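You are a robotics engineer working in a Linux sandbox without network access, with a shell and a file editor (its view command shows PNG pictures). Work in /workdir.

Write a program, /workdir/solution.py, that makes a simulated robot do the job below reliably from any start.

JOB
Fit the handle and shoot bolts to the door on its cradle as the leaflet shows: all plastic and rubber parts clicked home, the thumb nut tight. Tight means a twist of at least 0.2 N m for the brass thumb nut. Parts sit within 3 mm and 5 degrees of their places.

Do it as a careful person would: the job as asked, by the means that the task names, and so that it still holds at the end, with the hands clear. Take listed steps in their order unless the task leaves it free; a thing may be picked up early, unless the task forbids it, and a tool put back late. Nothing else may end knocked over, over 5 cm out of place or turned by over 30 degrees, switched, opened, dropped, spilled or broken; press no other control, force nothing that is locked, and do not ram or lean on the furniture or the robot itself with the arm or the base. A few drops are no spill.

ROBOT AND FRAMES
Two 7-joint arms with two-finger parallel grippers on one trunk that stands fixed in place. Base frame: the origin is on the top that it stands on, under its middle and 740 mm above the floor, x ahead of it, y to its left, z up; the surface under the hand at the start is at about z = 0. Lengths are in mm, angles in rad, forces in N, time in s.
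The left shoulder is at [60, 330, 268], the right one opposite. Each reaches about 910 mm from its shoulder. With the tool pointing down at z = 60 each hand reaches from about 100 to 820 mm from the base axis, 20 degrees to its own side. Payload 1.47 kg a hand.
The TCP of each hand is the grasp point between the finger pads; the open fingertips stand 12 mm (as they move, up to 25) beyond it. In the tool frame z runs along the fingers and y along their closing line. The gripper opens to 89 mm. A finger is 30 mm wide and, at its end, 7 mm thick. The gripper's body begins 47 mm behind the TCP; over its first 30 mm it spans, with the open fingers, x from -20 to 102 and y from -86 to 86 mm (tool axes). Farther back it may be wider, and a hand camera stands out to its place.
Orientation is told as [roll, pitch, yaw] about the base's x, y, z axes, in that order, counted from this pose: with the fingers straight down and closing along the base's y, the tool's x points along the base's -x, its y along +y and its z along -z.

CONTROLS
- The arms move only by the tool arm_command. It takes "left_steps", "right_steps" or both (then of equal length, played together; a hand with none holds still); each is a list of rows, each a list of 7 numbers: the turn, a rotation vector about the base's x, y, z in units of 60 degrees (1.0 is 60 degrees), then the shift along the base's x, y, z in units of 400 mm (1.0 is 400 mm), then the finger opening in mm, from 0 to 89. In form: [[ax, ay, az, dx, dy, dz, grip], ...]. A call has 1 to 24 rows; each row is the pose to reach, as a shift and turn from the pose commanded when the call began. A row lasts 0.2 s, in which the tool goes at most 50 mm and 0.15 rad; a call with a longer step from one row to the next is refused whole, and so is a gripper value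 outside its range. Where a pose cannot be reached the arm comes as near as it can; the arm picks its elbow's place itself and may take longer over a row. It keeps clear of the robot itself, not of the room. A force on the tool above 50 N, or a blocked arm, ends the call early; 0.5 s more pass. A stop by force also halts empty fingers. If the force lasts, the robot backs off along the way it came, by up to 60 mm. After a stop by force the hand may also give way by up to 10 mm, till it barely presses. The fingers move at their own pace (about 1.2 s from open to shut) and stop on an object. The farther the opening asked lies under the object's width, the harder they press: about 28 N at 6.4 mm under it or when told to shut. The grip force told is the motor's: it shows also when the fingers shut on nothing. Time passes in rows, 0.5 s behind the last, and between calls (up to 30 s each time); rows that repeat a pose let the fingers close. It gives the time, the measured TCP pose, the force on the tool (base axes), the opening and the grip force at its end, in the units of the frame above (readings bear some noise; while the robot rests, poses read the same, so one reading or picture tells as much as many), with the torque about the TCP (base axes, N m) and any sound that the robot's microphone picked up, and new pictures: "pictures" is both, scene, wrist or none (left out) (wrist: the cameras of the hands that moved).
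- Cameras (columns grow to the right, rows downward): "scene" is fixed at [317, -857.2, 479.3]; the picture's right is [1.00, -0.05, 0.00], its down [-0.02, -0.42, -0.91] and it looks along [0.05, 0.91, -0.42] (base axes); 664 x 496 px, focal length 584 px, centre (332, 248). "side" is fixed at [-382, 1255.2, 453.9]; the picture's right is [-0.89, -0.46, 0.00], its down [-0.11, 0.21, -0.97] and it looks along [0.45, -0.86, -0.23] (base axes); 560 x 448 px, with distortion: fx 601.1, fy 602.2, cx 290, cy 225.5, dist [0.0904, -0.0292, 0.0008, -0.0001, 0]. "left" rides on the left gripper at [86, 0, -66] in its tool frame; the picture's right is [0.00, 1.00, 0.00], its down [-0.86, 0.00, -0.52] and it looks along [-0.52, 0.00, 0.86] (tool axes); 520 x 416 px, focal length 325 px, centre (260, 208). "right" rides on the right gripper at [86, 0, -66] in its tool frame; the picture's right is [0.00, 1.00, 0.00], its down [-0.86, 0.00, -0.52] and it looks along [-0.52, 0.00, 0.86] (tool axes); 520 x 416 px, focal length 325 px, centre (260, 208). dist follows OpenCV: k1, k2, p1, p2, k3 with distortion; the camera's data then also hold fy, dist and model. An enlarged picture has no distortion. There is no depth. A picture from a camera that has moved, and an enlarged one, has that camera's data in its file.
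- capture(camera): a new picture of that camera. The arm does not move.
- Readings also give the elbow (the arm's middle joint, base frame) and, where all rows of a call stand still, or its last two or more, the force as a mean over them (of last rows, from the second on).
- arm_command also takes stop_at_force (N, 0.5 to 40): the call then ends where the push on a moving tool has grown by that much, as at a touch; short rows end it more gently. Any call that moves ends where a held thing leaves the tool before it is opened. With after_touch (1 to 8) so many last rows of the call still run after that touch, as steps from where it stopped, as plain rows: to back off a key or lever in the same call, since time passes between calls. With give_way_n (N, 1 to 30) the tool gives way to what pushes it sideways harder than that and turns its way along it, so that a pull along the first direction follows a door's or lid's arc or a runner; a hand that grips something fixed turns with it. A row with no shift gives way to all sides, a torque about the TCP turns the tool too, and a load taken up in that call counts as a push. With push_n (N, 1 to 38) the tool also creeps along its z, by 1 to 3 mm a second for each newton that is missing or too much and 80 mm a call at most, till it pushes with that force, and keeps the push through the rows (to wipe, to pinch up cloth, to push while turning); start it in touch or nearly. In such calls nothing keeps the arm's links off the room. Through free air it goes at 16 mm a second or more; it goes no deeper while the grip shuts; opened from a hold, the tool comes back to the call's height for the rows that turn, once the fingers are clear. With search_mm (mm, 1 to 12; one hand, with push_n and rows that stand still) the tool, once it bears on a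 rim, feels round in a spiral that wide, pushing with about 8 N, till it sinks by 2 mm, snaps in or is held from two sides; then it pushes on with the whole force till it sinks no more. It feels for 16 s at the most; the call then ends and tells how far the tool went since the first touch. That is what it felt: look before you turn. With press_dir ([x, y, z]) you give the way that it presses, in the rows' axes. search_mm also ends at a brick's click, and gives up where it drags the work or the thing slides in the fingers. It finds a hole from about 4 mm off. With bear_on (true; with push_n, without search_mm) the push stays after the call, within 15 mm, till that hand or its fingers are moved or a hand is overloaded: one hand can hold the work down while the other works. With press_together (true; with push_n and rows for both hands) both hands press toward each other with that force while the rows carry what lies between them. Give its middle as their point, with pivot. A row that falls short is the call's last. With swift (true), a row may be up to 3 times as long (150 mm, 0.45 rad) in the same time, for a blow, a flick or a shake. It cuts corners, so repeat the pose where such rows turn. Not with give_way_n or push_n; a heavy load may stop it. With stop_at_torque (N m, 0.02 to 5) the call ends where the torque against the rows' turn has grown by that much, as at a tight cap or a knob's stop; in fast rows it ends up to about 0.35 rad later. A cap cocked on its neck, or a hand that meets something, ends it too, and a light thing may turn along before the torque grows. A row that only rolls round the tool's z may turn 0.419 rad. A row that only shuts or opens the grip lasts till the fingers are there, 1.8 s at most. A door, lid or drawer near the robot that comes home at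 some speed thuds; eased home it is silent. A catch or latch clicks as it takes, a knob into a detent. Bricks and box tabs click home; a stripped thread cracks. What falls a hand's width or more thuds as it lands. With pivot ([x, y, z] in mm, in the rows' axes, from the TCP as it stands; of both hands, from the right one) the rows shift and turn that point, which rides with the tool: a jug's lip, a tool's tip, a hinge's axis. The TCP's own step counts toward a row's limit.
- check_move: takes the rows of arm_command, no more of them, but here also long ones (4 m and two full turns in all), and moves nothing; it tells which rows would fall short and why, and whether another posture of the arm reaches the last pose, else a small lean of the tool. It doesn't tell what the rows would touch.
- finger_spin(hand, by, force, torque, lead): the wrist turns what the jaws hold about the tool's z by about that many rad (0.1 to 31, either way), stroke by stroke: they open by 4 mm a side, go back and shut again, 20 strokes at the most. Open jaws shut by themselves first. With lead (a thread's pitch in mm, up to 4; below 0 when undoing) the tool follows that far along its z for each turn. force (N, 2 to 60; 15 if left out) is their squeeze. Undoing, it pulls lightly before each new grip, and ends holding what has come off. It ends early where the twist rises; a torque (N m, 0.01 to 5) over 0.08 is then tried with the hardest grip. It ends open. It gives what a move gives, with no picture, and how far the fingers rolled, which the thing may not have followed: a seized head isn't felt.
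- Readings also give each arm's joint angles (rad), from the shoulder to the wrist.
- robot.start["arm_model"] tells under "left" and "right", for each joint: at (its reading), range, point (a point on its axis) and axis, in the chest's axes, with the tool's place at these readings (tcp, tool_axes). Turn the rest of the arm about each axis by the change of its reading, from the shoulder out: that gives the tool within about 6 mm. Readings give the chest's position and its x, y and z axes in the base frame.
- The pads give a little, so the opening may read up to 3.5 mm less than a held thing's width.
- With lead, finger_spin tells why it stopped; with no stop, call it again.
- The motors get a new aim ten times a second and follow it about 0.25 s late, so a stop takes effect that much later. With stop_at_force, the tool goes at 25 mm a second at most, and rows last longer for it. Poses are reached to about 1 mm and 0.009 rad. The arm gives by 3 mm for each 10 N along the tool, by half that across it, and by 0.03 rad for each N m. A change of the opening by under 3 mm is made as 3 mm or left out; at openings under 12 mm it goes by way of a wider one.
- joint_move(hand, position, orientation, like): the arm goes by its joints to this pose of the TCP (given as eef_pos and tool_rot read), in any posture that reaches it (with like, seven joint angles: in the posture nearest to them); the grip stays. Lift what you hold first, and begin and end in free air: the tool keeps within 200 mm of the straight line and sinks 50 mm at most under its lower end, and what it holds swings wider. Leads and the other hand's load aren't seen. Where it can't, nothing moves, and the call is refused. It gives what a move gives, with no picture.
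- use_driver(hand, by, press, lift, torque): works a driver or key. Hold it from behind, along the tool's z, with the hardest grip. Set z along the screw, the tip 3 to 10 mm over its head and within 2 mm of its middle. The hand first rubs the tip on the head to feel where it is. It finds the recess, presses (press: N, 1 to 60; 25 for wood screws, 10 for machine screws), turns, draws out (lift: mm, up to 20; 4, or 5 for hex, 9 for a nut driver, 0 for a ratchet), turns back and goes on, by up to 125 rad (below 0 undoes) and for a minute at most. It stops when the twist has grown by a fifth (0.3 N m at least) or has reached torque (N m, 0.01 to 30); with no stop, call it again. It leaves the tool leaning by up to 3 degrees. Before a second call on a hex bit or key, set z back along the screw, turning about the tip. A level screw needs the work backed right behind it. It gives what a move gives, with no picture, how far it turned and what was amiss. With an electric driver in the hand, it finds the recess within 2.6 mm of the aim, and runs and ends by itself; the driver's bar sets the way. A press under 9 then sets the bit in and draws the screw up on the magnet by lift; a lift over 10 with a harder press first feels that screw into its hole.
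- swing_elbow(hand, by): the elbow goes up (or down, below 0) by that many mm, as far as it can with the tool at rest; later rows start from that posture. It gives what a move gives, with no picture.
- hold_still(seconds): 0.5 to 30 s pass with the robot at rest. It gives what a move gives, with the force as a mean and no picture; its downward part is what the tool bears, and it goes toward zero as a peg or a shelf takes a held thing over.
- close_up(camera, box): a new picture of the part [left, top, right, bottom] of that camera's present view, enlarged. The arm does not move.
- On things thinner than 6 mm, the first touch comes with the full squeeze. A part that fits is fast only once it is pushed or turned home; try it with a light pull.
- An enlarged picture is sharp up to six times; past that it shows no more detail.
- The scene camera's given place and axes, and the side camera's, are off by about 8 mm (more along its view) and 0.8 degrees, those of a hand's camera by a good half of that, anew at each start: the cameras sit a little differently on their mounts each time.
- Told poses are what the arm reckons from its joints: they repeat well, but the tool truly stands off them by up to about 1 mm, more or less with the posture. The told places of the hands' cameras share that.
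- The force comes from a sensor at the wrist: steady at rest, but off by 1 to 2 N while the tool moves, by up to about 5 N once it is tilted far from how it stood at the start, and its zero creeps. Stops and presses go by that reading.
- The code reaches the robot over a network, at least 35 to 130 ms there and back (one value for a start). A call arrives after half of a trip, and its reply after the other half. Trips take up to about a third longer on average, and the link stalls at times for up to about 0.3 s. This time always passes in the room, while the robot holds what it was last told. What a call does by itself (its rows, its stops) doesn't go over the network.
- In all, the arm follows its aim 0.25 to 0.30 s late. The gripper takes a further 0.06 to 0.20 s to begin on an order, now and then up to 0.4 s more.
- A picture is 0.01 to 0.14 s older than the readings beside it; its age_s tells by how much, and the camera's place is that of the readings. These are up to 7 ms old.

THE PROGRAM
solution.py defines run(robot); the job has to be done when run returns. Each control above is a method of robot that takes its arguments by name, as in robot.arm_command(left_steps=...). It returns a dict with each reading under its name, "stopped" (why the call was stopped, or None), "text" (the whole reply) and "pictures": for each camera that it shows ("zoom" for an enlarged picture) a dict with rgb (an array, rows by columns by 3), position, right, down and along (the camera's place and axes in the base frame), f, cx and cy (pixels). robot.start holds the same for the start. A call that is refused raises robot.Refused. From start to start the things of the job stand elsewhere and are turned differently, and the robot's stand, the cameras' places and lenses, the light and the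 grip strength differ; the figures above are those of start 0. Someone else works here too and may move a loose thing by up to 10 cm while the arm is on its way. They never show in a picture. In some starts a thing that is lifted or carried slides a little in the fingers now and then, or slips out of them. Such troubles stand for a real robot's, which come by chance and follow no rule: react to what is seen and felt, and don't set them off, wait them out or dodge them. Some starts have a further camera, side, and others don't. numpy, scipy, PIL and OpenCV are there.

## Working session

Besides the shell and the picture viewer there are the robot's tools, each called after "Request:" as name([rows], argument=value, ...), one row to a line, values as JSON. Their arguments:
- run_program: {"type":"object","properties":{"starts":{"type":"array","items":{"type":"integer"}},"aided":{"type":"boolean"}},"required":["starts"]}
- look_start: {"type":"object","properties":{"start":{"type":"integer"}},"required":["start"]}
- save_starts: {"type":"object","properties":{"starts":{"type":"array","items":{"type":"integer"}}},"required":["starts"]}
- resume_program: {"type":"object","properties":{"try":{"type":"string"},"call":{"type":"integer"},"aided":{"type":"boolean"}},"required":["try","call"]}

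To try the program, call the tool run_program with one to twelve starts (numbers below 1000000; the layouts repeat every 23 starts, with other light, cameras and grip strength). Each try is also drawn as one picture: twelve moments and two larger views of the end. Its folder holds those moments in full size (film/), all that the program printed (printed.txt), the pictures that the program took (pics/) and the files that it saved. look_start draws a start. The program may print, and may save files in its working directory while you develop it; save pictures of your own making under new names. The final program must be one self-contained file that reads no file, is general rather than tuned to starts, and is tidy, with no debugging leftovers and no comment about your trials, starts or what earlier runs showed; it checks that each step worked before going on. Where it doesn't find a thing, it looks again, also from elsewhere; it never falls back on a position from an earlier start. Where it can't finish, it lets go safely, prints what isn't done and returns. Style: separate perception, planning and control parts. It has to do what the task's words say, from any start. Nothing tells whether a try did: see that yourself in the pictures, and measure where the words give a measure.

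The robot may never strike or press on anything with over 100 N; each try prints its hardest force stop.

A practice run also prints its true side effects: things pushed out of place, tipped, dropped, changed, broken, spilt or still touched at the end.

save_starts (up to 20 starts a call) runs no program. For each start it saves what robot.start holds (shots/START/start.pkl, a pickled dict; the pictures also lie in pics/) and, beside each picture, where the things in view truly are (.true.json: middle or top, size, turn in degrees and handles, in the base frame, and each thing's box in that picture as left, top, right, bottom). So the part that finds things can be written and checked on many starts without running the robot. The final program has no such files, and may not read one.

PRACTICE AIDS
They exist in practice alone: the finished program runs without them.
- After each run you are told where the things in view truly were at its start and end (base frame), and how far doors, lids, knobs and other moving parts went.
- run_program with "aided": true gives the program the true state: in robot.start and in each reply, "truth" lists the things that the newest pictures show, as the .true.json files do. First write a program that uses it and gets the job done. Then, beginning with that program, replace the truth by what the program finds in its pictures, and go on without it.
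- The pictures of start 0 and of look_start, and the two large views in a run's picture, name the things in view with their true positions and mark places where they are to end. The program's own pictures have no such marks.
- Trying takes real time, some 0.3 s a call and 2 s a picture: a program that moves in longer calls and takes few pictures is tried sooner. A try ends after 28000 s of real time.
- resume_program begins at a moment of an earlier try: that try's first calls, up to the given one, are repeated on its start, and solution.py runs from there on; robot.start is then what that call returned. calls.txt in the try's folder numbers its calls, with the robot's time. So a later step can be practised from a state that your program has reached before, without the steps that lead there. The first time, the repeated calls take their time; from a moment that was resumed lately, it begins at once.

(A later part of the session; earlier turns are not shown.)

```bash
cd /workdir && cat src/45_planner.py
```

```text
class Relief:
    """The height of the things over a stretch of the bench, with the things swollen by three margins."""

    def __init__(self, solids, low, high, cell, margins):
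        self.low, self.cell = np.array(low, float), cell
        heights = np.zeros(np.ceil((high - self.low) / cell).astype(int), np.float32)
        for planes, corners in solids.bodies:
            first = np.maximum((corners.min(axis=0)[:2] - margins[0] - self.low) // cell, 0).astype(int)
            last = np.minimum((corners.max(axis=0)[:2] + margins[0] - self.low) // cell + 2, heights.shape).astype(int)
            if np.all(last > first):
                x, y = np.mgrid[first[0]:last[0], first[1]:last[1]] * cell + self.low[:, None, None]
                patch = heights[first[0]:last[0], first[1]:last[1]]
                np.maximum(patch, body_top(planes, x, y, margins[0]), out=patch)
        sizes = [2 * round((margin - margins[0]) / cell) + 1 for margin in margins]
        self.heights = np.dstack([cv2.dilate(heights, cv2.getStructuringElement(cv2.MORPH_ELLIPSE, (size, size)))
                                  for size in sizes])

    def room(self, points):
        """For each row of points, how far the lowest stays above the things, at each margin."""
        points = points.astype(np.float32)
        rows, columns = ((points[..., k] - np.float32(self.low[k])) / np.float32(self.cell) for k in (0, 1))
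        heights = cv2.remap(self.heights, columns, rows, cv2.INTER_NEAREST)
        return np.stack([(points[..., 2] - heights[..., k]).min(axis=1) for k in range(3)], axis=1)

    def room_at(self, tools, probes):
        """The same for probe points that ride with each of some tool poses."""
        probes = np.c_[probes, np.ones(len(probes))].T.astype(np.float32)
        batches = np.array_split(np.asarray(tools, np.float32)[:, :3], len(tools) // 300 + 1)
        return np.vstack([self.room((batch.reshape(-1, 4) @ probes).reshape(len(batch), 3, -1).swapaxes(1, 2))
                          for batch in batches])


@functools.lru_cache(None)
def probes_of(gap, sweep):
    """Probe points on the fingers, and on the rest of the hand."""
    boxes = finger_boxes(gap, sweep)
    return box_probes(boxes[:8], 3.4), box_probes(boxes[8:] + HAND_BOXES, 15.0)


Holds = namedtuple("Holds", "poses widths costs leaders")
Holds.__doc__ = "Tool poses in a part's frame; leaders names for each a hold that is turned the same way."
Berth = namedtuple("Berth", "pose release care anchor perch", defaults=[0.0])
Berth.__doc__ = """A place for a part: how far above it the fingers may let go, the cost of a leaning tool,
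the thing with the hole or pin that takes the part, if any, and how high the part rests till it is made fast."""
Options = namedtuple("Options", "keys tools parts joints costs")
Options.__doc__ = "The holds that work at a berth; a key numbers the hand and the hold."
Grip = namedtuple("Grip", "hand tool part width opening room berth")
Grip.__doc__ = "Poses of the tool and of the part, the part's width, the opening and the room under the fingers."


HEADROOM = 55.0  # how far above its work a hand comes and goes
TILTS = np.radians([a + b for a in range(0, 360, 90) for b in (0, 10, 18, 25, 35, 45, 55, 65, 72, 80)])


@functools.lru_cache(None)
def holds_of(kind):
    """All the ways in which the pads can cover enough of a pinch of this kind of part."""
    body = np.vstack([kind.shape.points, kind.shape.solids.corners])
    offsets = np.array([(across, 0, depth) for across in range(-12, 13, 2) for depth in range(-4, 9)])
    poses, widths, costs, leaders = [], [], [], []
    for pinch in kind.pinches:
        side, tip, endwise = np.cross(pinch.up, pinch.axis), fingertip(pinch.width), pinch.axis is Z
        face = np.array([a * pinch.half_length * side + b * pinch.half_height * pinch.up
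                         for a in np.linspace(-1, 1, 9) for b in np.linspace(-1, 1, 13)])
        tilts = [0.0] if endwise and not kind.folds else TILTS
        for tilt, flip in itertools.product(tilts, (1, -1) if kind.folds == 1 or endwise else (1,)):
            z = -np.cos(tilt) * pinch.up - np.sin(tilt) * side
            R = np.c_[np.cross(flip * pinch.axis, z), flip * pinch.axis, z]
            pads, rest = (points @ R - offsets[:, None] for points in (face, body - pinch.middle))
            # the pads end a little short of the fingertips
            share = ((np.abs(pads[..., 0]) < 14.5) * np.clip(-pads[..., 2] / 2.5 - 0.3, 0, 1)).mean(axis=1)
            in_way = (np.abs(rest[..., 1]) > pinch.width / 2 + 0.3) & (np.abs(rest[..., 0]) < 17) & (rest[..., 2] < 1)
            good = np.flatnonzero((share > (0.7 if endwise else 0.2)) & ~(in_way | (rest[..., 2] < -55)).any(axis=1))
            if len(good):
                leaders += [len(poses) + len(good) // 2] * len(good)
            for k in good:
                poses.append(pose(R, pinch.middle + R @ (offsets[k] - tip * Z)))
                hidden = max(-inverse(poses[-1])[0, 3] - 25, 0)  # the seat should lie on the camera's side
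                widths.append(pinch.width)
                costs.append(4 * (1 - share[k]) ** 2 + 0.04 * abs(offsets[k, 0]) + 0.04 * abs(offsets[k, 2] - 4)
                             + 0.3 * hidden)
    return Holds(*map(np.array, (poses, widths, costs, leaders)))


def tool_down(position, yaw, pitch=0.0):
    return pose(turn(yaw * Z) @ turn(pitch * Y) @ TOOL_DOWN, position)


class Planner:
    """Plans for the bench as it is known now, leaving out the things that are being worked on."""

    REGRIP = 4.0  # the cost of setting a part down on its way

    def __init__(self, bench, hands, without=(), failed=()):
        self.bench, self.hands, self.failed = bench, hands, failed
        self.solids = bench.solids(without)
        self.coarse = Relief(self.solids + TRUNK_PLATE, (-200, -1300), (950, 1300), 4.0, (6, 12, 22))
        self._fine = {}

    def fine(self, point):
        key = tuple(np.round(point[:2] / 20))
        if key not in self._fine:
            self._fine[key] = Relief(self.solids, 20 * np.array(key) - 90, 20 * np.array(key) + 90, 0.5, (0.7, 2, 4.5))
        return self._fine[key]

    def postures(self, hand, tools):
        """Joint angles for tool poses, with a cost that is infinite where the arm can't go or rise from."""
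        joints, room = hand.kinematics.solve(tools)
        spare, rows = hand.kinematics.spare(joints), room > 0
        if rows.any():
            raised, room_above = hand.kinematics.solve(at(z=HEADROOM) @ tools[rows])
            room[rows] = np.minimum(room[rows], room_above + 0.02)
            spare[rows] = np.minimum(spare[rows], hand.kinematics.spare(raised))
        clear = self.coarse.room(hand.kinematics.forearm(joints))[:, 0] > 0
        cost = 8 * np.maximum(0.3 - room, 0) + np.maximum(70 - spare, 0) ** 2 / 1000 + 0.5 * hand.parked
        for failed_hand, tool in self.failed:
            alike = (np.linalg.norm(tools[:, :3, 3] - tool[:3, 3], axis=1) < 70) & (failed_hand is hand)
            cost += 5.0 * (alike & ((tools[:, :3, :3] * tool[:3, :3]).sum(axis=(1, 2)) > 2.75))
        return joints, np.where((room > 0.04) & clear & (spare > 0), cost, np.inf)

    def crowding(self, tools, width, sweep):
        """The cost of how near the hand comes to other things at each pose; infinite where it would touch."""
        fingers, body = probes_of(width, sweep)
        room = self.fine(np.median(tools[:, :3, 3], axis=0)).room_at(tools, fingers)
        costs = 1.2 * np.maximum(1.5 - room[:, 0], 0) + (room[:, 1:] < 0.3) @ (2.0, 0.7)
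        costs[room[:, 0] < 0.3] = np.inf
        free = np.isfinite(costs)
        if free.any():
            room = self.coarse.room_at(tools[free], body)
            costs[free] += np.where(room[:, 0] > 3, (room[:, 1:] < (6, 12)) @ (1.5, 0.4), np.inf)
        return costs

    def options(self, kind, holds, berth, placing):
        """The holds that work for picking a part from a berth, or for placing it there."""
        parts = np.array([berth.pose @ face @ twin for face in kind.faces for twin in kind.twins])
        parts[:, 2, 3] += placing * berth.release
        leaders, group = np.unique(holds.leaders, return_inverse=True)
        led = parts[:, None] @ holds.poses[leaders]
        lean, slope = np.arccos(np.clip(-led[..., 2, 2], -1, 1)), np.abs(led[..., 2, 1])
        usable = (lean < 1.16) & (slope < (0.15 if placing else 0.6))
        joints, reach = np.zeros((2, *usable.shape, 7)), np.full((2, *usable.shape), np.inf)
        for side, hand in enumerate(self.hands if usable.any() else ()):
            joints[side][usable], reach[side][usable] = self.postures(hand, led[usable])
        reach += (berth.care if placing else 1.5) * lean ** 2 + 6 * slope + 0.5 * np.maximum(-led[..., 2, 0], 0)
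        reach += 0.3 * berth.release * (placing and berth.anchor is None)
        variant, hold = np.nonzero(np.isfinite(reach).any(axis=0)[:, group])
        tools, costs = parts[variant] @ holds.poses[hold], np.zeros(len(hold))
        for width in np.unique(holds.widths[hold]):
            rows = holds.widths[hold] == width
            costs[rows] = self.crowding(tools[rows], width, 5 if placing else 7)
        costs = costs + reach[:, variant, group[hold]]
        side, row = np.nonzero(np.isfinite(costs))
        return Options(side * len(holds.poses) + hold[row], tools[row], parts[variant[row]],
                       joints[side, variant[row], group[hold[row]]], costs[side, row])

    def _grip(self, holds, options, row, berth, sweeps):
        side, hold = divmod(options.keys[row], len(holds.poses))
        tool, width = options.tools[row], holds.widths[hold]
        rooms = [self.fine(tool[:3, 3]).room_at([tool], probes_of(width, sweep)[0])[0] for sweep in sweeps]
        sweep = max([s for s, room in zip(sweeps, rooms) if room[1] > 0.3], default=sweeps[0])
        return Grip(self.hands[side], tool, options.parts[row], width, width + sweep, rooms[0][0], berth)

    def route(self, part, goals, stops=()):
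        """The first pick and placement on the cheapest way of a part to one of the goals, by way of any stops.

        Gives its cost too, which is infinite where there is no way.
        """
        kind, holds, here = part.kind, holds_of(part.kind), Berth(part.pose, 0, 0, None)
        styles = np.tile(holds.costs, 2)

        def cheapest(options):
            costs = np.full(len(styles), np.inf)
            np.minimum.at(costs, options.keys, options.costs)
            return costs

        pick = self.options(kind, holds, here, False)
        if not len(pick.keys):
            return np.inf, None, None
        berths = [*goals, *stops]
        places = [self.options(kind, holds, berth, True) for berth in berths]
        arrivals = np.array([cheapest(place) for place in places])
        departures = [cheapest(self.options(kind, holds, stop, False)) + styles + self.REGRIP for stop in stops]
        onward = np.r_[np.zeros(len(goals)), np.full(len(stops), np.inf)]
        for _ in range(3):
            remainder = (arrivals + onward[:, None]).min(axis=0)
            onward[len(goals):] = [(departure + remainder).min() for departure in departures]
        totals = arrivals + onward[:, None] + cheapest(pick) + styles
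        best = (np.inf, None, None, None)
        for index, key in zip(*np.unravel_index(np.argsort(totals, axis=None)[:200], totals.shape)):
            if totals[index, key] >= best[0]:
                break
            place, hand = places[index], self.hands[key // len(holds.poses)]
            first, second = np.flatnonzero(pick.keys == key), np.flatnonzero(place.keys == key)
            travel = (np.abs(pick.joints[first] - hand.joints).max(axis=1)[:, None]
                      + np.abs(pick.joints[first, None] - place.joints[second]).max(axis=2))
            costs = pick.costs[first, None] + place.costs[second] + 0.15 * travel + onward[index] + styles[key]
            a, b = np.unravel_index(costs.argmin(), costs.shape)
            best = min(best, (costs[a, b], index, first[a], second[b]), key=lambda choice: choice[0])
        cost, index, first, second = best
        if index is None:
            return np.inf, None, None
        return (cost, self._grip(holds, pick, first, here, (7, 11, 16)),
                self._grip(holds, places[index], second, berths[index], (5, 9)))

    def journey(self, part, seats=()):
        """The route to the first of some seats, with as few stops tried as will do; without seats, to a free spot."""
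        if not seats:
            route = self.route(part, self.spots(part))
            return route if route[0] < 12 else self.route(part, self.spots(part) + self.spots(part, part.pose))
        goals, stops = seats[:1], seats[1:] + self.stands(part.kind)
        route = self.route(part, goals, stops)
        for limit, rest in ((17, None), (28, part.pose)):
            if route[0] > limit:
                stops = stops + self.spots(part, rest)
                route = self.route(part, goals, stops)
        return route

    def placement(self, hand, kind, held, width, berths):
        """The best way to place a part as the hand now holds it, or None."""
        holds = Holds(np.array([inverse(held)]), np.array([width]), np.zeros(1), np.zeros(1, int))
        choices = []
        for berth in berths:
            options = self.options(kind, holds, berth, True)
            costs = options.costs + 0.3 * np.abs(options.joints - hand.joints).max(axis=1, initial=0)
            choices += [(costs[row], options, row, berth) for row in np.flatnonzero(options.keys == hand.side)]
        if not choices:
            return None
        return self._grip(holds, *min(choices, key=lambda choice: choice[0])[1:], (5, 9))

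    def stands(self, kind):
        """The free places on the kit board where a part can stand upright."""
        places = {GUIDE: GUIDE_STANDS, BUFFER: BUFFER_STANDS}.get(kind, []) if self.bench.board else []
        poses = [self.bench.board.pose @ at(x, y, BOARD_TOP) for x, y in places]
        free = [T for T in poses if self.coarse.room_at([T], kind.shape.points * (1, 1, 0))[0, 1] > -1]
        return [Berth(T, 4.0, 2.0, self.bench.board) for T in free]

    def spots(self, part, rest=None, releases=(1.0, 6.0)):
        """Berths on free stretches of the bench, near a part and where both arms reach.

        The part lies there in its usual way, or tilted as in a given pose.
        """
        kind, near = part.kind, part.middle
        rest = kind.rests[0] if rest is None else kind.grounded(rest[:3, :3])
        heights = self.coarse.heights[..., 0]
        rows, columns = np.mgrid[:heights.shape[0]:3, :heights.shape[1]:3].reshape(2, -1)
        points = np.c_[self.coarse.low + self.coarse.cell * np.c_[rows, columns], heights[rows, columns]]
        offsets = points[:, 1] - self.bench.cradle.pose[1, 3]
        inside = (points[:, 0] > 110) & (points[:, 0] < 620) & (offsets > -510) & (offsets < 400)
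        free = np.full(len(points), -kind.radius)
        for level in (0, BOARD_TOP):
            bare = (np.abs(heights - level) < 0.5).astype(np.uint8)
            free += cv2.distanceTransform(bare, cv2.DIST_L2, 5)[rows, columns] * self.coarse.cell
        points, free = points[inside & (free > 12)], free[inside & (free > 12)]
        if not len(points):
            return []
        reaches = np.array([np.linalg.norm((points - hand.kinematics.shoulder)[:, :2], axis=1) for hand in self.hands])
        strain = np.maximum(np.abs(reaches - 430) - 130, 0) / 25
        costs = np.maximum(70 - free, 0) / 8 + 2 * (points[:, 2] > 0) + np.linalg.norm(points - near, axis=1) / 300
        chosen = {int(np.argmin(costs + share)) for share in (strain.min(axis=0), strain.max(axis=0))}
        return [Berth(shifted(T, points[k]), release, 1.5, None)
                for k in chosen for release in releases for T in kind.spun(rest, PI / 3)]

    def placement_aside(self, hand, part, held, width):
        """The same on a free stretch of the bench: lying in its usual way if it can, else as it is held."""
        for rest in (None, tool_down((0, 0, 0), 0) @ held, hand.pose @ held):
            grip = self.placement(hand, part.kind, held, width, self.spots(part, rest, (1, 5, 10, 18)))
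            if grip:
                return grip
        return None

    def _pushers(self, part, frame):
        """Poses of shut fingers just behind a part that is to go along a frame's x, and their costs."""
        corners = apply(inverse(frame) @ part.pose, part.shape.solids.corners)
        (rear, _, low), high = corners.min(axis=0), corners[:, 2].max()
        tools, costs = [], []
        for yaw, pitch, roll in itertools.product(range(4), (0, 0.35, -0.35, 0.7, -0.7), np.arange(-3, 4) * 0.22):
            R = turn(roll * X) @ turn(pitch * Y) @ turn(yaw * PI / 2 * Z) @ TOOL_DOWN
            fingers = probes_of(0.0, 0.0)[0] @ R.T
            for z in (low + 2, (low + high) / 2 - 1):
                rise = z - fingers[:, 2].min()
                tips = fingers[fingers[:, 2] + rise < max(high, z + 1)]
                for aside in (0, -4, 4):
                    tools.append(frame @ pose(R, (rear - 3 - tips[:, 0].max(), aside - tips[:, 1].mean(), rise)))
                    costs.append(3 * pitch ** 2 + 4 * roll ** 2 + 0.2 * abs(aside) + (yaw % 2 == 0) + 0.2 * (z - low))
        return np.array(tools), np.array(costs)

    def _pushes(self, part):
        """The free pushes of a part: each with its shift, the fingers' first poses and their costs."""
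        middle, corners = part.middle, apply(part.pose, part.shape.solids.corners)
        span = part.kind.radius + 190
        around, crowded = (Relief(solids, middle[:2] - span, middle[:2] + span, 1.0, (0.7, 2, 4.5))
                           for solids in (self.solids, self.solids + part.solids))
        core = np.c_[middle[:2] + 0.6 * (corners - middle)[:, :2], np.full(len(corners), corners[:, 2].min())]
        fingers, body = probes_of(0.0, 0.0)
        for heading in np.arange(24) * PI / 12:
            frame = at(*middle[:2], 0, heading)
            tools, costs = self._pushers(part, frame)
            for length in range(0, 131, 10):
                shift = length * frame[:3, 0]
                room = (around if length else crowded).room_at(pose(position=shift) @ tools, fingers)
                clear = (room[:, 0] > 0.3) & (self.coarse.room_at(pose(position=shift) @ tools, body)[:, 0] > 3)
                tools, costs = tools[clear], (costs + 0.3 * (room[:, 1] < 0.3))[clear]
                if not len(tools) or abs(around.room(core[None] + shift)[0, 0]) > 2.5:
                    break
                if length in (20, 40, 60, 90, 130):
                    yield shift, tools, costs

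    def shove(self, part):
        """The best hand, first pose and shift for pushing a part with shut fingers to where it can be taken."""
        corners, choices = apply(part.pose, part.shape.solids.corners), []
        for shift, tools, costs in self._pushes(part):
            rows = np.argsort(costs)[:120]
            tools, costs = tools[rows], costs[rows]
            totals = np.array([costs + sum(self.postures(hand, pose(position=end) @ tools)[1] for end in (0, shift))
                               for hand in self.hands])
            side, row = np.unravel_index(totals.argmin(), totals.shape)
            if np.isfinite(totals[side, row]):
                picks = self.options(part.kind, holds_of(part.kind), Berth(shifted(part.pose, shift), 0, 0, None), False)
                gap = min(self.solids.clearance(corners + shift + 3 * Z).min(), 45)
                cost = totals[side, row] + 0.05 * np.linalg.norm(shift) - 0.1 * gap + picks.costs.min(initial=20)
                cost += 0.1 * max(110 - (part.middle + shift)[0], 0) - np.log1p(len(picks.keys))
                choices.append((cost, self.hands[side], tools[row], shift))
        return min(choices, key=lambda choice: choice[0])[1:] if choices else None

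    def touch(self, point, gap, sweep, leans):
        """The best hand and pose for bringing the fingertips, at a gap, down on a point; or None."""
        tools, costs = [], []
        for yaw, lean in itertools.product(np.arange(24) * PI / 12, leans):
            for across in [12 * np.sign(lean)] if lean else (0, -4, 4) if len(leans) > 1 else (0,):
                tools.append(tool_down(point, yaw, lean) @ at(across, 0, -fingertip(gap)))
                costs.append(30 * lean ** 2 + 0.1 * abs(across))
        tools = np.array(tools)
        return self._best(self.hands, tools, costs + self.crowding(tools, gap, sweep))

    def _best(self, hands, tools, costs):
        choices = []
        for hand in hands:
            joints, reach = self.postures(hand, tools)
            totals = costs + reach + 0.3 * np.abs(joints - hand.joints).max(axis=1)
            choices.append((totals.min(), hand, tools[totals.argmin()]))
        cost, hand, tool = min(choices, key=lambda choice: choice[0])
        return (hand, tool) if np.isfinite(cost) else None

    def viewpoint(self, hands, point, reach, pitch, radius=0.0, unlike=(), heading=None):
        """The best hand and pose for seeing a point from so far off, from another side than some views."""
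        targets = point + radius * np.array([X, -X, Y, -Y, 0 * Z]) + 3 * Z
        others = (self.solids + TRUNK_PLATE).near(point, reach)
        tools, costs = [], []
        for yaw, lean, scale in itertools.product(np.arange(24) * PI / 12, (0.55, 0.25, -0.05, -0.35), (1, 1.3)):
            camera = tool_down((0, 0, 0), yaw, lean) @ hands[0].mount
            eye = point - scale * reach * camera[:3, 2]
            tools.append(tool_down(eye - camera[:3, 3], yaw, lean))
            alike = sum(max(0.6 - angle(eye - point, view.eye - point), 0) for view in unlike)
            hidden = others.hide(targets, eye).mean() if radius else 0
            astray = 0 if heading is None else abs(wrap(yaw - heading))
            costs.append(3 * abs(lean - pitch) + 5 * (scale - 1) + 12 * alike + 6 * hidden + 1.2 * astray)
        tools = np.array(tools)
        room = self.coarse.room_at(tools, self._outline(89.0))[:, 2]
        return self._best(hands, tools, np.where(room > 25, costs, np.inf))

    def parking(self, hand):
        """A pose out of the other arm's way."""
        place = (170, 2.5 * hand.kinematics.shoulder[1], 330)
        tools = np.array([tool_down(place, yaw) for yaw in np.arange(24) * PI / 12])
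        return self._best([hand], tools, 0.0)[1]

    @staticmethod
    def _outline(gap):
        return box_probes(finger_boxes(gap) + HAND_BOXES, 25.0)

    def way(self, hand, target, load=None):
        """A free way to a pose: straight moves out, joint angles across, and straight moves in."""
        probes = np.vstack([self._outline(hand.gap)] + ([] if load is None else [load]))
        tight = hand.kinematics.spare([hand.joints, hand.kinematics.solve(target)[0][0]]).min(initial=0) - 3

        def gates(T):
            """Poses to swing from or to: their cost, the corner on the way, the pose, its joints and the room."""
            outward = (T[:3, 3] - hand.kinematics.shoulder) * (1, 1, 0)
            easier = unit(outward) * np.clip(400 - np.linalg.norm(outward), -180, 120)
            legs = [[shifted(T, lift * Z + share * step) for share in np.linspace(0, 1, 8)]
                    for lift in (0, 30, 65, 110, 170, 250) for step in (0 * X, 110 * X, easier)]
            legs += [[shifted(T, share * (easier + lift * Z)) for share in np.linspace(0, 1, 8)] for lift in (70, 150)]
            joints, reach = hand.kinematics.solve([leg[k] for leg in legs for k in (0, -1)])
            reach[hand.kinematics.spare(joints) < tight] = -1
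            rooms = [self.coarse.room_at(leg, probes)[:, 0].min() + 10 if distance(leg[0], leg[-1]) else np.inf
                     for leg in legs]
            return [(distance(T, leg[0]) + 1.5 * distance(leg[0], leg[-1]), leg[0], leg[-1], q, room)
                    for leg, q, r, room in zip(legs, joints[1::2], np.minimum(reach[::2], reach[1::2]), rooms)
                    if r > 0 or distance(T, leg[-1]) < 1]

        choices = []
        outs = [gate if gate[0] else (*gate[:3], hand.joints, gate[4]) for gate in gates(hand.pose)]
        for out, into in sorted(itertools.product(outs, gates(target)), key=lambda pair: pair[0][0] + pair[1][0]):
            joints = np.linspace(out[3], into[3], int(np.abs(into[3] - out[3]).max() / 0.06) + 2)
            swing = self.coarse.room_at(hand.kinematics.chain(joints)[0], probes)[:, 1:].mean(axis=1).min()
            least = min(out[4], into[4], swing, self.coarse.room(hand.kinematics.forearm(joints))[:, 0].min() + 18,
                        hand.kinematics.spare(joints).min() - tight + 15)
            choices.append((least, (out[1:3], joints, (into[2], into[1], target))))
            if least >= 18:
                break
        least, way = max(choices, key=lambda choice: choice[0])
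        return way if least > 10 else None

    def door_grips(self, door, seat):
        """Tool poses in the door's frame for carrying it by opposite places of its wall, one for each hand."""
        places = [((x, 179.15), 0.0, abs(x) / 30) for x in (0, -25, 25)]
        places += [((x, y), PI / 2, 1.0) for x in (-64.15, 64.15) for y in (140, 120)]
        choices = []
        for (x, y), yaw, cost in places:
            grips = {}
            for hand, side in zip(self.hands, (1, -1)):
                turns = list(itertools.product((0, PI), np.radians(range(-30, 31, 10))))
                holds = np.array([tool_down((side * x, side * y, 5 + 14 * abs(np.sin(lean))), yaw + flip, lean)
                                  @ at(z=-fingertip(2)) for flip, lean in turns])
                costs = 6 * np.square(turns)[:, 1] + sum(self.crowding(T @ holds, 2.0, 16) for T in (door, seat))
                (first, a), (second, b), (_, c) = (self.postures(hand, T @ holds)
                                                   for T in (door, seat, shifted(door, 110 * Z)))
                costs += a + b + c + np.where(np.abs(first - second).max(axis=1) < 2.5, 0, np.inf)
                grips[hand], cost = holds[costs.argmin()], cost + costs.min()
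            choices.append((cost, grips))
        cost, grips = min(choices, key=lambda choice: choice[0])
        return grips if np.isfinite(cost) else None
```

```bash
cd /workdir && cat src/60_control.py src/20_shapes.py
```

```text
# ======================================================================================
# Control
# ======================================================================================

class Trouble(Exception):
    """A step did not go as planned."""


class Rig:
    """The robot, with its newest readings."""

    def __init__(self, robot):
        self.robot, self.readings = robot, robot.start
        self.hands = [Hand(self, side, name) for side, name in enumerate(("left", "right"))]
        self.clicked = False

    def call(self, control, **arguments):
        try:
            self.readings = getattr(self.robot, control)(**arguments)
        except self.robot.Refused as refusal:
            raise Trouble(f"{control} was refused: {refusal}") from None
        self.clicked |= any(word in str(self.readings.get("heard")) for word in ("snap", "click"))
        return self.readings

    def play(self, paths, **options):
        """Runs rows that take each hand through its poses; tells why they were stopped."""
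        steps = {hand.name + "_steps": hand.rows(path) for hand, path in paths.items()}
        reply = self.call("arm_command", **steps, **options)
        return reply["stopped"] or next((why for what, why in reply.items() if "out of reach" in what), None)

    def move(self, targets, stride=45.0, rest=0, **options):
        """Takes hands straight to their targets, by so many mm a row, and rests for some rows."""
        steps = {hand: difference(target, hand.pose) for hand, target in targets.items()}
        count = int(np.ceil(max(max(np.linalg.norm(s[:3]) / 0.14, np.linalg.norm(s[3:]) / stride, 1)
                                for s in steps.values())))
        calls = int(np.ceil(count / (24 - rest)))
        count = int(np.ceil(count / calls))
        shares = np.minimum(np.arange(1, count + rest + 1) / count, 1) / calls
        for _ in range(calls):
            paths = {hand: [moved(hand.pose, step * share) for share in shares] for hand, step in steps.items()}
            stopped = self.play(paths, **options)
            if stopped:
                return stopped
        return None


class Hand:
    """One arm with its gripper and its camera."""

    def __init__(self, rig, side, name):
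        self.rig, self.side, self.name = rig, side, name
        start = rig.readings
        chest = pose(np.array(start["chest axes"]).T, start["chest position"])
        self.kinematics = Kinematics(start["arm_model"][name], chest)
        self.opening = min(self.gap, 89.0)
        self.lens = View(start["pictures"][name], name)
        self.mount = inverse(self.pose) @ self.lens.told
        self.correction = np.eye(4)
        self.parked = False

    def _reading(self, key):
        return self.rig.readings[f"{self.name}_{key}"]

    @property
    def pose(self):
        return pose(Rotation.from_euler("xyz", self._reading("tool_rot")).as_matrix() @ TOOL_DOWN,
                    self._reading("eef_pos"))

    @property
    def joints(self):
        return np.array(self._reading("joint angles"))

    @property
    def gap(self):
        return self._reading("finger_gap")

    @property
    def force(self):
        return np.array(self._reading("force"))

    @property
    def twist(self):
        return float(self.pose[:3, 2] @ self._reading("wrist_torque"))

    def holds(self, width):
        return max(width - 6, 1.5) < self.gap < width + 2.5

    def rows(self, path):
        scale = np.repeat([PI / 3, 400.0], 3)
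        return [[*map(float, difference(T, self.pose) / scale), float(self.opening)] for T in path]

    def move(self, target, **options):
        return self.rig.move({self: target}, **options)

    def reach(self, target, **options):
        """A straight move that has to arrive, or else is taken back."""
        start = self.pose
        if distance(start, target) > 1.5:
            stopped = self.move(target, **options)
            if distance(self.pose, target) > 3:
                self.move(start, stride=30)
                raise Trouble(f"the {self.name} hand did not get there: {stopped}")

    def rise(self, height):
        """Goes straight up, and on where only a change of its load has stopped it."""
        top = shifted(self.pose, height * Z)
        if "left the tool" in (self.move(top, stride=30) or ""):
            self.move(top, stride=30)

    def jaws(self, opening):
        if abs(opening - self.opening) > 2:
            self.opening = opening
            self.rig.play({self: [self.pose]})

    def bear_down(self, rows, **options):
        """Pushes straight down for some rows."""
        return self.rig.play({self: [self.pose] * rows}, press_dir=[0, 0, -1], **options)

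    def change_push(self, newtons):
        """Presses down so much harder, or less, making up for how the arm yields: upward and outward."""
        outward = unit((self.pose[:3, 3] - self.kinematics.shoulder) * (1, 1, 0))
        self.move(shifted(self.pose, -newtons * (0.25 * outward + 0.5 * Z)), stride=7 if newtons < 0 else 2)

    def _swing(self, target, joints):
        orientation = Rotation.from_matrix(target[:3, :3] @ TOOL_DOWN).as_euler("xyz")
        stopped = self.rig.call("joint_move", hand=self.name, position=target[:3, 3].tolist(),
                                orientation=orientation.tolist(), like=joints.tolist())["stopped"]
        if stopped:
            raise Trouble(f"the {self.name} arm was stopped: {stopped}")

    def lead(self, tools):
        """Takes the tool through a line of poses that lie close together."""
        path = [self.pose]
        for T in tools:
            step = difference(T, path[-1])
            count = int(max(np.linalg.norm(step[:3]) / 0.12, np.linalg.norm(step[3:]) / 40)) + 1
            path += [moved(path[-1], step * (k + 1) / count) for k in range(count)]
        for k in range(1, len(path), 18):
            rows = path[k:k + 18]
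            stopped = self.rig.play({self: rows})
            if distance(self.pose, rows[-1]) > 5:
                reached = int(np.argmin([distance(self.pose, T) for T in path]))
                for T in path[max(reached - 4, 0):max(reached, 1)][::-1]:
                    self.move(T)
                raise Trouble(f"the {self.name} arm was stopped: {stopped}")

    def follow(self, outward, joints, inward):
        """Takes a planned way. Where the arm won't go by its joints, the tool is led along the same path."""
        self.parked = False
        for T in outward:
            self.reach(T)
        tools = [*self.kinematics.chain(joints)[0][:-1], inward[0]]
        span = np.abs(joints[-1] - joints[0])
        ends = np.linspace(0, len(joints) - 1, int(max(span[0] / 1.1, span[4] / 1.6)) + 2).round().astype(int)
        for first, last in zip(ends, ends[1:]):
            try:
                self._swing(tools[last], joints[last])
            except Trouble:
                if distance(self.pose, tools[first]) > 20:
                    raise
                self.lead(tools[first + 1:last + 1])
        for T in inward:
            self.reach(T)

    def _close_up(self, corner, size):
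        box = [*map(float, corner), *map(float, np.minimum(corner + size, self.lens.size))]
        return self.rig.robot.close_up(camera=self.name, box=box)["pictures"]["zoom"]

    def _view(self, picture):
        return View(picture, self.name, self.correction, finger_solids(self.gap).placed(self.pose))

    def look(self, point, width):
        """An enlarged view that shows so many mm around a point."""
        self.lens.pose = self.pose @ self.mount @ self.correction
        size = self.lens.size * np.clip(width / self.lens.pixel_size(point) / self.lens.size[1], 1 / 6, 1)
        corner = np.clip(self.lens.project(point) - size / 2, 0, self.lens.size - size)
        return self._view(self._close_up(corner, size))

    def overview(self):
        """The camera's whole view, put together from four enlarged tiles of matched brightness."""
        size = self.lens.size / 2
        pictures = [self._close_up(size * corner, size) for corner in ((0, 0), (1, 0), (0, 1), (1, 1))]
        a, b, c, d = (picture["rgb"].astype(np.float32) + 1 for picture in pictures)
        b *= np.median(a[:, -1] / b[:, 0], axis=0)
        c *= np.median(a[-1] / c[0], axis=0)
        d *= np.median(b[-1] / d[0], axis=0)
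        return self._view(dict(pictures[0], rgb=np.vstack([np.hstack([a, b]), np.hstack([c, d])])))


# ======================================================================================
# Shapes of the things
# ======================================================================================
# The cradle, the door and the kit board have x across the bench and z = 0 at their feet.
# A part has z = 0 at the face on which it is seated, with z up as it is fitted.

SPINDLE_X = -15.0
CRADLE_FLOOR, CRADLE_TOP, BOARD_TOP = 12.0, 52.0, 14.0
BOSS_TOP = 18.2
GUIDE_BOSSES = [(SPINDLE_X - 20 * side, side * y) for side in (1, -1) for y in (70, 140)]
BUFFER_BOSSES = [(46, -150), (46, 150)]
GUIDE_STANDS = [(-30, 54), (-90, 54), (-90, 0), (-90, -54)]
BUFFER_STANDS = [(-30, 0), (-30, -54)]
WASHER_PEG = (90, 54)


def cradle_shape():
    def tab(thickness, low, high):
        wedge = Shape(3.0).prism([(0, 0), (thickness, 0), (thickness, high), (0, low)], -9, 9)
        return Shape().join(wedge, pose(np.c_[X, Z, -Y]))

    corner, nest = tab(6.7, 5, 10), tab(5.7, 5.7, 10)
    s = Shape(5.0).box(-74.8, 74.8, -199.7, 199.7, 0, CRADLE_FLOOR, "top")
    for k in (-1, 1):
        s.box(-74.8, 74.8, 160 * k, 194.8 * k, CRADLE_FLOOR, CRADLE_TOP)
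        for j in (-1, 1):
            s.cylinder(6.6, CRADLE_FLOOR, 13.2, 57 * j, 75 * k, "top", 8)
            s.cylinder(5.5, 13.2, 17.5, 57 * j, 75 * k, "", 6)
            s.join(corner, at(65.6 * j, 169.7 * k, CRADLE_TOP, (j - 1) * PI / 2))
            s.join(corner, at(56 * j, 180.6 * k, CRADLE_TOP, k * PI / 2))
        for y in (0, -62):
            s.join(nest, at(SPINDLE_X + 9.4 * k, y, CRADLE_FLOOR, (k - 1) * PI / 2))
    s.join(nest, at(SPINDLE_X, 12.3, CRADLE_FLOOR, PI / 2))
    s.join(nest, at(SPINDLE_X, -80.3, CRADLE_FLOOR, -PI / 2))
    s.spacing = 2.0
    return s.outline(rectangle(52.6, 65.8, -28, 28), CRADLE_FLOOR + 0.1)


def door_shape():
    s = Shape(6.0).box(-65, 65, -180, 180, 0, 2, "foot")
    for k in (-1, 1):
        notch = SPINDLE_X - 20 * k
        s.box(65 * k, 63.3 * k, -180, 180, 0, 26, "").line((65 * k, -180, 26), (65 * k, 180, 26))
        for x0, x1, top in ((-65, notch - 7, 26), (notch - 7, notch + 7, BOSS_TOP), (notch + 7, 65, 26)):
            s.box(x0, x1, 180 * k, 178.3 * k, 0, top, "").line((x0, 180 * k, top), (x1, 180 * k, top))
        for j in (-1, 1):
            s.line((notch + 7 * j, 179.3 * k, BOSS_TOP), (notch + 7 * j, 179.3 * k, 26))
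            s.line((65 * j, 180 * k, 0), (65 * j, 180 * k, 26))
        s.box(65, 73, 78 * k, 122 * k, 0, 10, "")
    s.spacing = 3.0
    for x, y in GUIDE_BOSSES:
        s.box(x - 21, x + 21, y - 8, y + 8, 2, BOSS_TOP, "top sides")
        s.circle(2.55, BOSS_TOP, x - 13, y).circle(2.55, BOSS_TOP, x + 13, y)
    for x, y in BUFFER_BOSSES:
        s.box(x - 9, x + 9, y - 9, y + 9, 2, 12, "top sides").circle(3.5, 12, x, y)
    for y in (-100, -35, 35, 100):
        s.circle(2, 2.2, 47, y)
    s.box(SPINDLE_X - 20, SPINDLE_X + 20, -20, 20, 2, 6, "top")
    s.spacing = 1.5
    return s.circle(9, 6, SPINDLE_X, 0)


def board_shape():
    s = Shape(6.0).box(-120, 120, -80, 80, 0, BOARD_TOP, "top")
    s.spacing = 1.2
    for x, y in GUIDE_STANDS:
        s.circle(2.8, BOARD_TOP, x - 13, y).circle(2.8, BOARD_TOP, x + 13, y)
    for x, y in BUFFER_STANDS:
        s.circle(3.7, BOARD_TOP, x, y)
    s.circle(9.2, BOARD_TOP, 30, 54)
    return s.cylinder(6, BOARD_TOP, 21, *WASHER_PEG, "", 8).cylinder(2.6, 21, 31, *WASHER_PEG, "", 8)


def rack_shape():
    s = Shape(4.0).box(-105, 105, -44.2, 44.2, 0, 7, "top")
    for x in (-60, 60):
        s.box(x - 4, x + 4, -42.3, 42.3, 7, 17, "top")
    return s


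def leaflet_shape():
    face = Shape(6.0).outline(rectangle(0, 297, -210, 210), 0)
    stand = Shape().prism([(0, 0), (200, 0), (148.5, 257.2)], -210, 210, "")
    return Shape().join(face, pose(turn(-PI / 3 * Y))).join(stand, pose(np.c_[X, Z, -Y]))


def other_kit_shape():
    """The kit board of the next work place."""
    return Shape(4.0).box(-108, 108, -116, 116, 0, 30, "top")


def other_kit_room():
    """That board, with the room that the things on and behind it take."""
    s = other_kit_shape().box(-95, 95, -100, 0, 0, 64).box(-100, 100, 0, 116, 0, 108)
    return s.box(-115, 125, 116, 700, 0, 80).solids


def next_bench_room():
    """The room that the things on the bench to the right take, with y counted from the cradle."""
    return Shape().box(140, 760, -1500, -610, 0, 85).box(280, 760, -1500, -710, 0, 165).solids


def unexplored_room():
    """The room that things may take on a bench not yet seen."""
    return Shape().box(-150, 900, -1250, 1250, 0, 165).box(520, 900, -1250, 1250, 0, 265).solids


def robot_room():
    """The arms' columns, the trunk and the wall behind the bench."""
    s = Shape().cylinder(48, 0, 110).box(-120, 0, -28, 28, 0, 120).box(752, 940, -1250, 1250, 0, 900)
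    s.box(-150, 14, -22, 22, 0, 250).box(-200, -22, -22, 22, 0, 620)
    for y in (-330, 330):
        s.cylinder(66, 0, 16, 60, y).cylinder(50, 16, 300, 60, y).box(-60, 60, y - 30, y + 30, 0, 70)
    return s.solids


def handle_shape():
    s = Shape(2.0).box(-11.9, 79.8, -8.9, 8.9, 0, 9.5).cylinder(8, 9.5, 37, edges="sides")
    s.spacing = 1.3
    s.cylinder(17.1, 37, 39.7, edges="top").cylinder(6, 39.7, 52, edges="foot sides")
    s.box(-4, 4, -4, 4, 52, 68, "top sides").cylinder(3, 68, 85, edges="sides")
    return s.cone(3, 85, 2, 86, edges="top")


def bush_shape():
    s = Shape(1.0).cylinder(13, 0.3, 7.7).circle(6.25, 7.7)
    return s.cylinder(9, -5, 0.3, edges="foot sides").circle(6.25, -5)


def crank_shape():
    plate = [(-27, -7), (-10, -13), (10, -13), (27, -7), (27, 7), (10, 13), (-10, 13), (-27, 7)]
    s = Shape(1.2).prism(plate, 0, 4).box(-9, 9, -9, 9, 4, 16)
    s.outline(rectangle(-4.25, 4.25, -4.25, 4.25), 16).outline(rectangle(-4.25, 4.25, -4.25, 4.25), 0)
    for x in (-20, 20):
        s.cylinder(3, 4, 15.5, x, 0, "sides", 12).cone(3, 15.5, 2, 16.5, x, 0, "top sides", 12)
    return s


def bolt_shape():
    s = Shape(3.0).prism([(-7, -6), (188, -6), (196, -3), (196, 3), (188, 6), (-7, 6)], 0, 3.8)
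    s.spacing = 0.6
    return s.circle(3.35, 3.8).circle(3.35, 0)


def clip_shape():
    return Shape(0.7).cylinder(7, 0, 9.8).cone(7, 9.8, 4.5, 11.6, edges="").circle(3, 0)


def guide_shape():
    s = Shape(1.0).box(-18.8, 18.8, -6.8, 6.8, 4.5, 12.8, "top sides")
    s.line((-7, -6.8, 4.5), (7, -6.8, 4.5)).line((-7, 6.8, 4.5), (7, 6.8, 4.5))
    for k in (-1, 1):
        s.box(6.9 * k, 19 * k, -7, 7, 0, 4.5, "foot sides")
        s.cylinder(2.5, -6, 0, 13 * k, 0, "sides", 12).cone(1.5, -7, 2.5, -6, 13 * k, 0, "foot sides", 12)
    return s


def washer_shape():
    return Shape(0.8).cylinder(11, 0.3, 2.7).circle(3.4, 2.7).circle(3.4, 0.3)


def nut_shape():
    return Shape(1.0).cylinder(12.4, 3.3, 12.6).circle(3.25, 12.6).cylinder(7, 0, 3.3, edges="").circle(3.25, 0)


def buffer_shape():
    s = Shape(0.8).cylinder(7.95, 0, 15).cone(7.95, 15, 5.95, 17, edges="top sides")
    return s.cylinder(3.5, -5.7, 0, edges="sides").cone(2.55, -7, 3.5, -5.7, edges="foot sides")


Pinch = namedtuple("Pinch", "middle axis width half_length half_height up", defaults=[Z])
Pinch.__doc__ = "Two opposite faces that the fingers can close on."
Colour = namedtuple("Colour", "contrast low high")
Colour.__doc__ = "How a part stands out from its ground, and its range, in redness, yellowness and lightness."

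RED = Colour((1.3, 0, 0), (0.42, -0.3, -2), (2, 0.7, 2))
BLUE = Colour((-1, -1, 0), (-2, -2, -2), (-0.08, -0.22, 2))
BRASS = Colour((-1.8, 1.8, 0), (-0.15, 0.36, -2), (0.42, 2, 2))
BLACK = Colour((-0.5, -0.5, -1), (-0.2, -0.25, -3), (0.22, 0.22, -0.1))
PALE = Colour((-1.3, -1.3, 0.9), (-0.15, -0.2, -0.45), (0.17, 0.2, 3))
DARK = Colour((0, 0, 0), (-0.3, -0.35, -3), (0.1, 0.1, 1))


class Kind:
    """A sort of part. folds tells how often it repeats about its z (0 if it is round).

    rests lists how it can lie, the usual way first: the direction that then points down,
    in degrees from its -z and round its z.
    """

    def __init__(self, name, count, shape, colour, folds, rests, pinches, reversible=False):
        self.name, self.count, self.shape, self.colour = name, count, shape, colour
        self.folds, self.pinches = folds, pinches
        corners = shape.solids.corners
        self.middle = (corners.min(axis=0) + corners.max(axis=0)) / 2
        self.radius = float(np.linalg.norm(corners - self.middle, axis=1).max())
        self.tolerance = 2.3 + 0.02 * self.radius  # how well the pictures tell the place of its far ends
        self.rests = [self.lying(*np.radians(rest)) for rest in rests]
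        self.twins = [at(yaw=2 * PI * k / (folds or 24)) for k in range(folds or 24)]
        self.faces = [np.eye(4)] + reversible * [pose(turn(PI * X), 2 * self.middle[2] * Z)]

    def lying(self, tilt, azimuth):
        """The pose of the part on a level ground, with its middle over the origin."""
        down = (np.sin(tilt) * np.cos(azimuth), np.sin(tilt) * np.sin(azimuth), -np.cos(tilt))
        return self.grounded(align(down, -Z))

    def grounded(self, R):
        """The same for a part that is turned by R."""
        return pose(R, -np.r_[(R @ self.middle)[:2], (self.shape.solids.corners @ R[2]).min()])

    def spun(self, T, step):
        """A pose, turned about the vertical through the origin in every way that looks different."""
        folds = self.folds if abs(T[2, 2]) > 0.999 else 1
        return [at(yaw=a) @ T for a in np.arange(0, 2 * PI / folds - 1e-6, step)] if folds else [T]

    def twin(self, T, like):
        """Of the poses that come to the same as T, the one turned most like another."""
        twins = [T @ face @ twin for face in self.faces for twin in self.twins]
        T = max(twins, key=lambda twin: (twin[:3, :3] * like[:3, :3]).sum())
        return T if self.folds else pose(align(like[:3, 2], T[:3, 2]) @ like[:3, :3], T[:3, 3])

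    def misfit(self, T, seat):
        """How far any point of the part is from its place."""
        corners = self.shape.solids.corners
        return float(np.linalg.norm(apply(self.twin(T, seat), corners) - apply(seat, corners), axis=1).max())


HANDLE = Kind("handle", 1, handle_shape(), PALE, 1, [(0, 0), (78, 90), (78, -90), (82, 180), (135, 0)],
              [Pinch((0, 0, 60), X, 8, 4, 8), Pinch((0, 0, 60), Y, 8, 4, 8)])
BUSH = Kind("bush", 1, bush_shape(), PALE, 0, [(0, 0), (90, 90), (53, 90), (180, 90)],
            [Pinch((0, 0, 4), X, 26, 0, 3.7), Pinch((0, 0, 1.35), Z, 12.7, 6, 6, X)])
CRANK = Kind("crank", 1, crank_shape(), BRASS, 2, [(0, 0), (108, 90), (110, 0), (180, 0)],
             [Pinch((0, 0, 10), Y, 18, 9, 6), Pinch((0, 0, 2), Y, 26, 10, 2), Pinch((0, 0, 2), X, 54, 7, 2),
              Pinch((0, 0, 9.7), X, 46, 0, 5.7)])
BOLT = Kind("shoot bolt", 2, bolt_shape(), DARK, 1, [(0, 0)],
            [Pinch((62, 0, 1.9), turn(a * X) @ Y, 12, 5, 1.9, turn(a * X) @ Z) for a in (0, 0.14, -0.14)], True)
CLIP = Kind("clip", 2, clip_shape(), RED, 0, [(0, 0), (90, 90), (180, 90)],
            [Pinch((0, 0, 5), X, 14, 0, 4.8), Pinch((0, 0, 5.8), Z, 11.6, 4, 4, X)])
GUIDE = Kind("bolt guide", 4, guide_shape(), BLUE, 2, [(90, 90), (180, 0), (0, 0), (90, 0), (50, 90)],
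             [Pinch((0, 0, 8.6), Y, 13.8, 12, 4.2), Pinch((0, 0, 6.4), X, 38, 6.8, 6.4),
              Pinch((13, 0, 2.9), Z, 19.8, 3, 2, Y)])
WASHER = Kind("washer", 1, washer_shape(), PALE, 0, [(0, 0)], [Pinch((0, 0, 1.5), X, 22, 0, 1.2)], True)
NUT = Kind("thumb nut", 1, nut_shape(), BRASS, 0, [(0, 0), (90, 90), (180, 90)],
           [Pinch((0, 0, 8), X, 24.8, 0, 4.6), Pinch((0, 0, 6.3), Z, 12.6, 5, 5, X)])
BUFFER = Kind("buffer", 2, buffer_shape(), BLACK, 0, [(90, 90), (180, 90), (0, 0), (50, 90), (135, 90)],
              [Pinch((0, 0, 7.5), X, 16, 0, 7.5), Pinch((0, 0, -3), X, 7, 0, 2.8), Pinch((0, 0, 5), Z, 24, 3, 3, X)])
SMALL_KINDS = [CRANK, GUIDE, CLIP, NUT, BUSH, WASHER, BUFFER]
KINDS = SMALL_KINDS + [HANDLE, BOLT]
DOOR, CRADLE, BOARD = door_shape(), cradle_shape(), board_shape()
RACK, LEAFLET, OTHER_KIT = rack_shape(), leaflet_shape(), other_kit_shape()
TRUNK_PLATE = Shape().box(0, 76, -28, 28, 85, 120).solids  # the fingers can reach under it


def fingertip(gap):
    """How far the fingertips stand beyond the TCP at this opening."""
    return np.sqrt(55.0 ** 2 - (gap / 2 - 9) ** 2) - 29.3


def finger_boxes(gap, sweep=0.0):
    """The fingers, then their links, as boxes in the tool frame; sweep adds what opening them covers."""
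    tip, boxes = fingertip(gap), []
    for half_width, y0, y1, z0, z1 in ((13, 0, 7, -1.1, 0), (15, 0, 7, -3, -1.1), (16, 0, 7, -39, -3),
                                       (8, 7, 13.5, -40, -9), (15, 2, 19, -66, -39), (7, 19, 35, -70, -47),
                                       (7, 35, 51, -84, -60)):
        for k in (-1, 1):
            sides = sorted((k * (gap / 2 + y0), k * (gap / 2 + y1 + sweep / 2)))
            boxes.append((-half_width, half_width, *sides, tip + z0, tip + z1))
    return boxes


HAND_BOXES = [(-21, 31, -50, 50, -80, -47), (-37, 37, -50, 50, -160, -80), (-52, -37, -17, 17, -122, -80),
              (73, 95, -13, 13, -92, -65), (95, 110, -13, 13, -98, -76), (37, 73, -5, 5, -122, -92),
              (-45, 45, -50, 50, -260, -160)]


def box_probes(boxes, spacing):
    """Points along the edges of boxes in the tool frame, and on the faces that go first."""
    probes = []
    for limits in boxes:
        axes = [np.linspace(low, high, int(np.ceil((high - low) / spacing)) + 1)
                for low, high in zip(limits[::2], limits[1::2])]
        points = np.stack(np.meshgrid(*axes), axis=-1).reshape(-1, 3)
        outermost = (points == limits[::2]) | (points == limits[1::2])
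        probes.append(points[(outermost.sum(axis=1) > 1) | (points[:, 2] == limits[5])])
    return np.vstack(probes)


def finger_solids(gap):
    s = Shape()
    for limits in finger_boxes(gap):
        s.box(*limits, edges="")
    return s.solids
```

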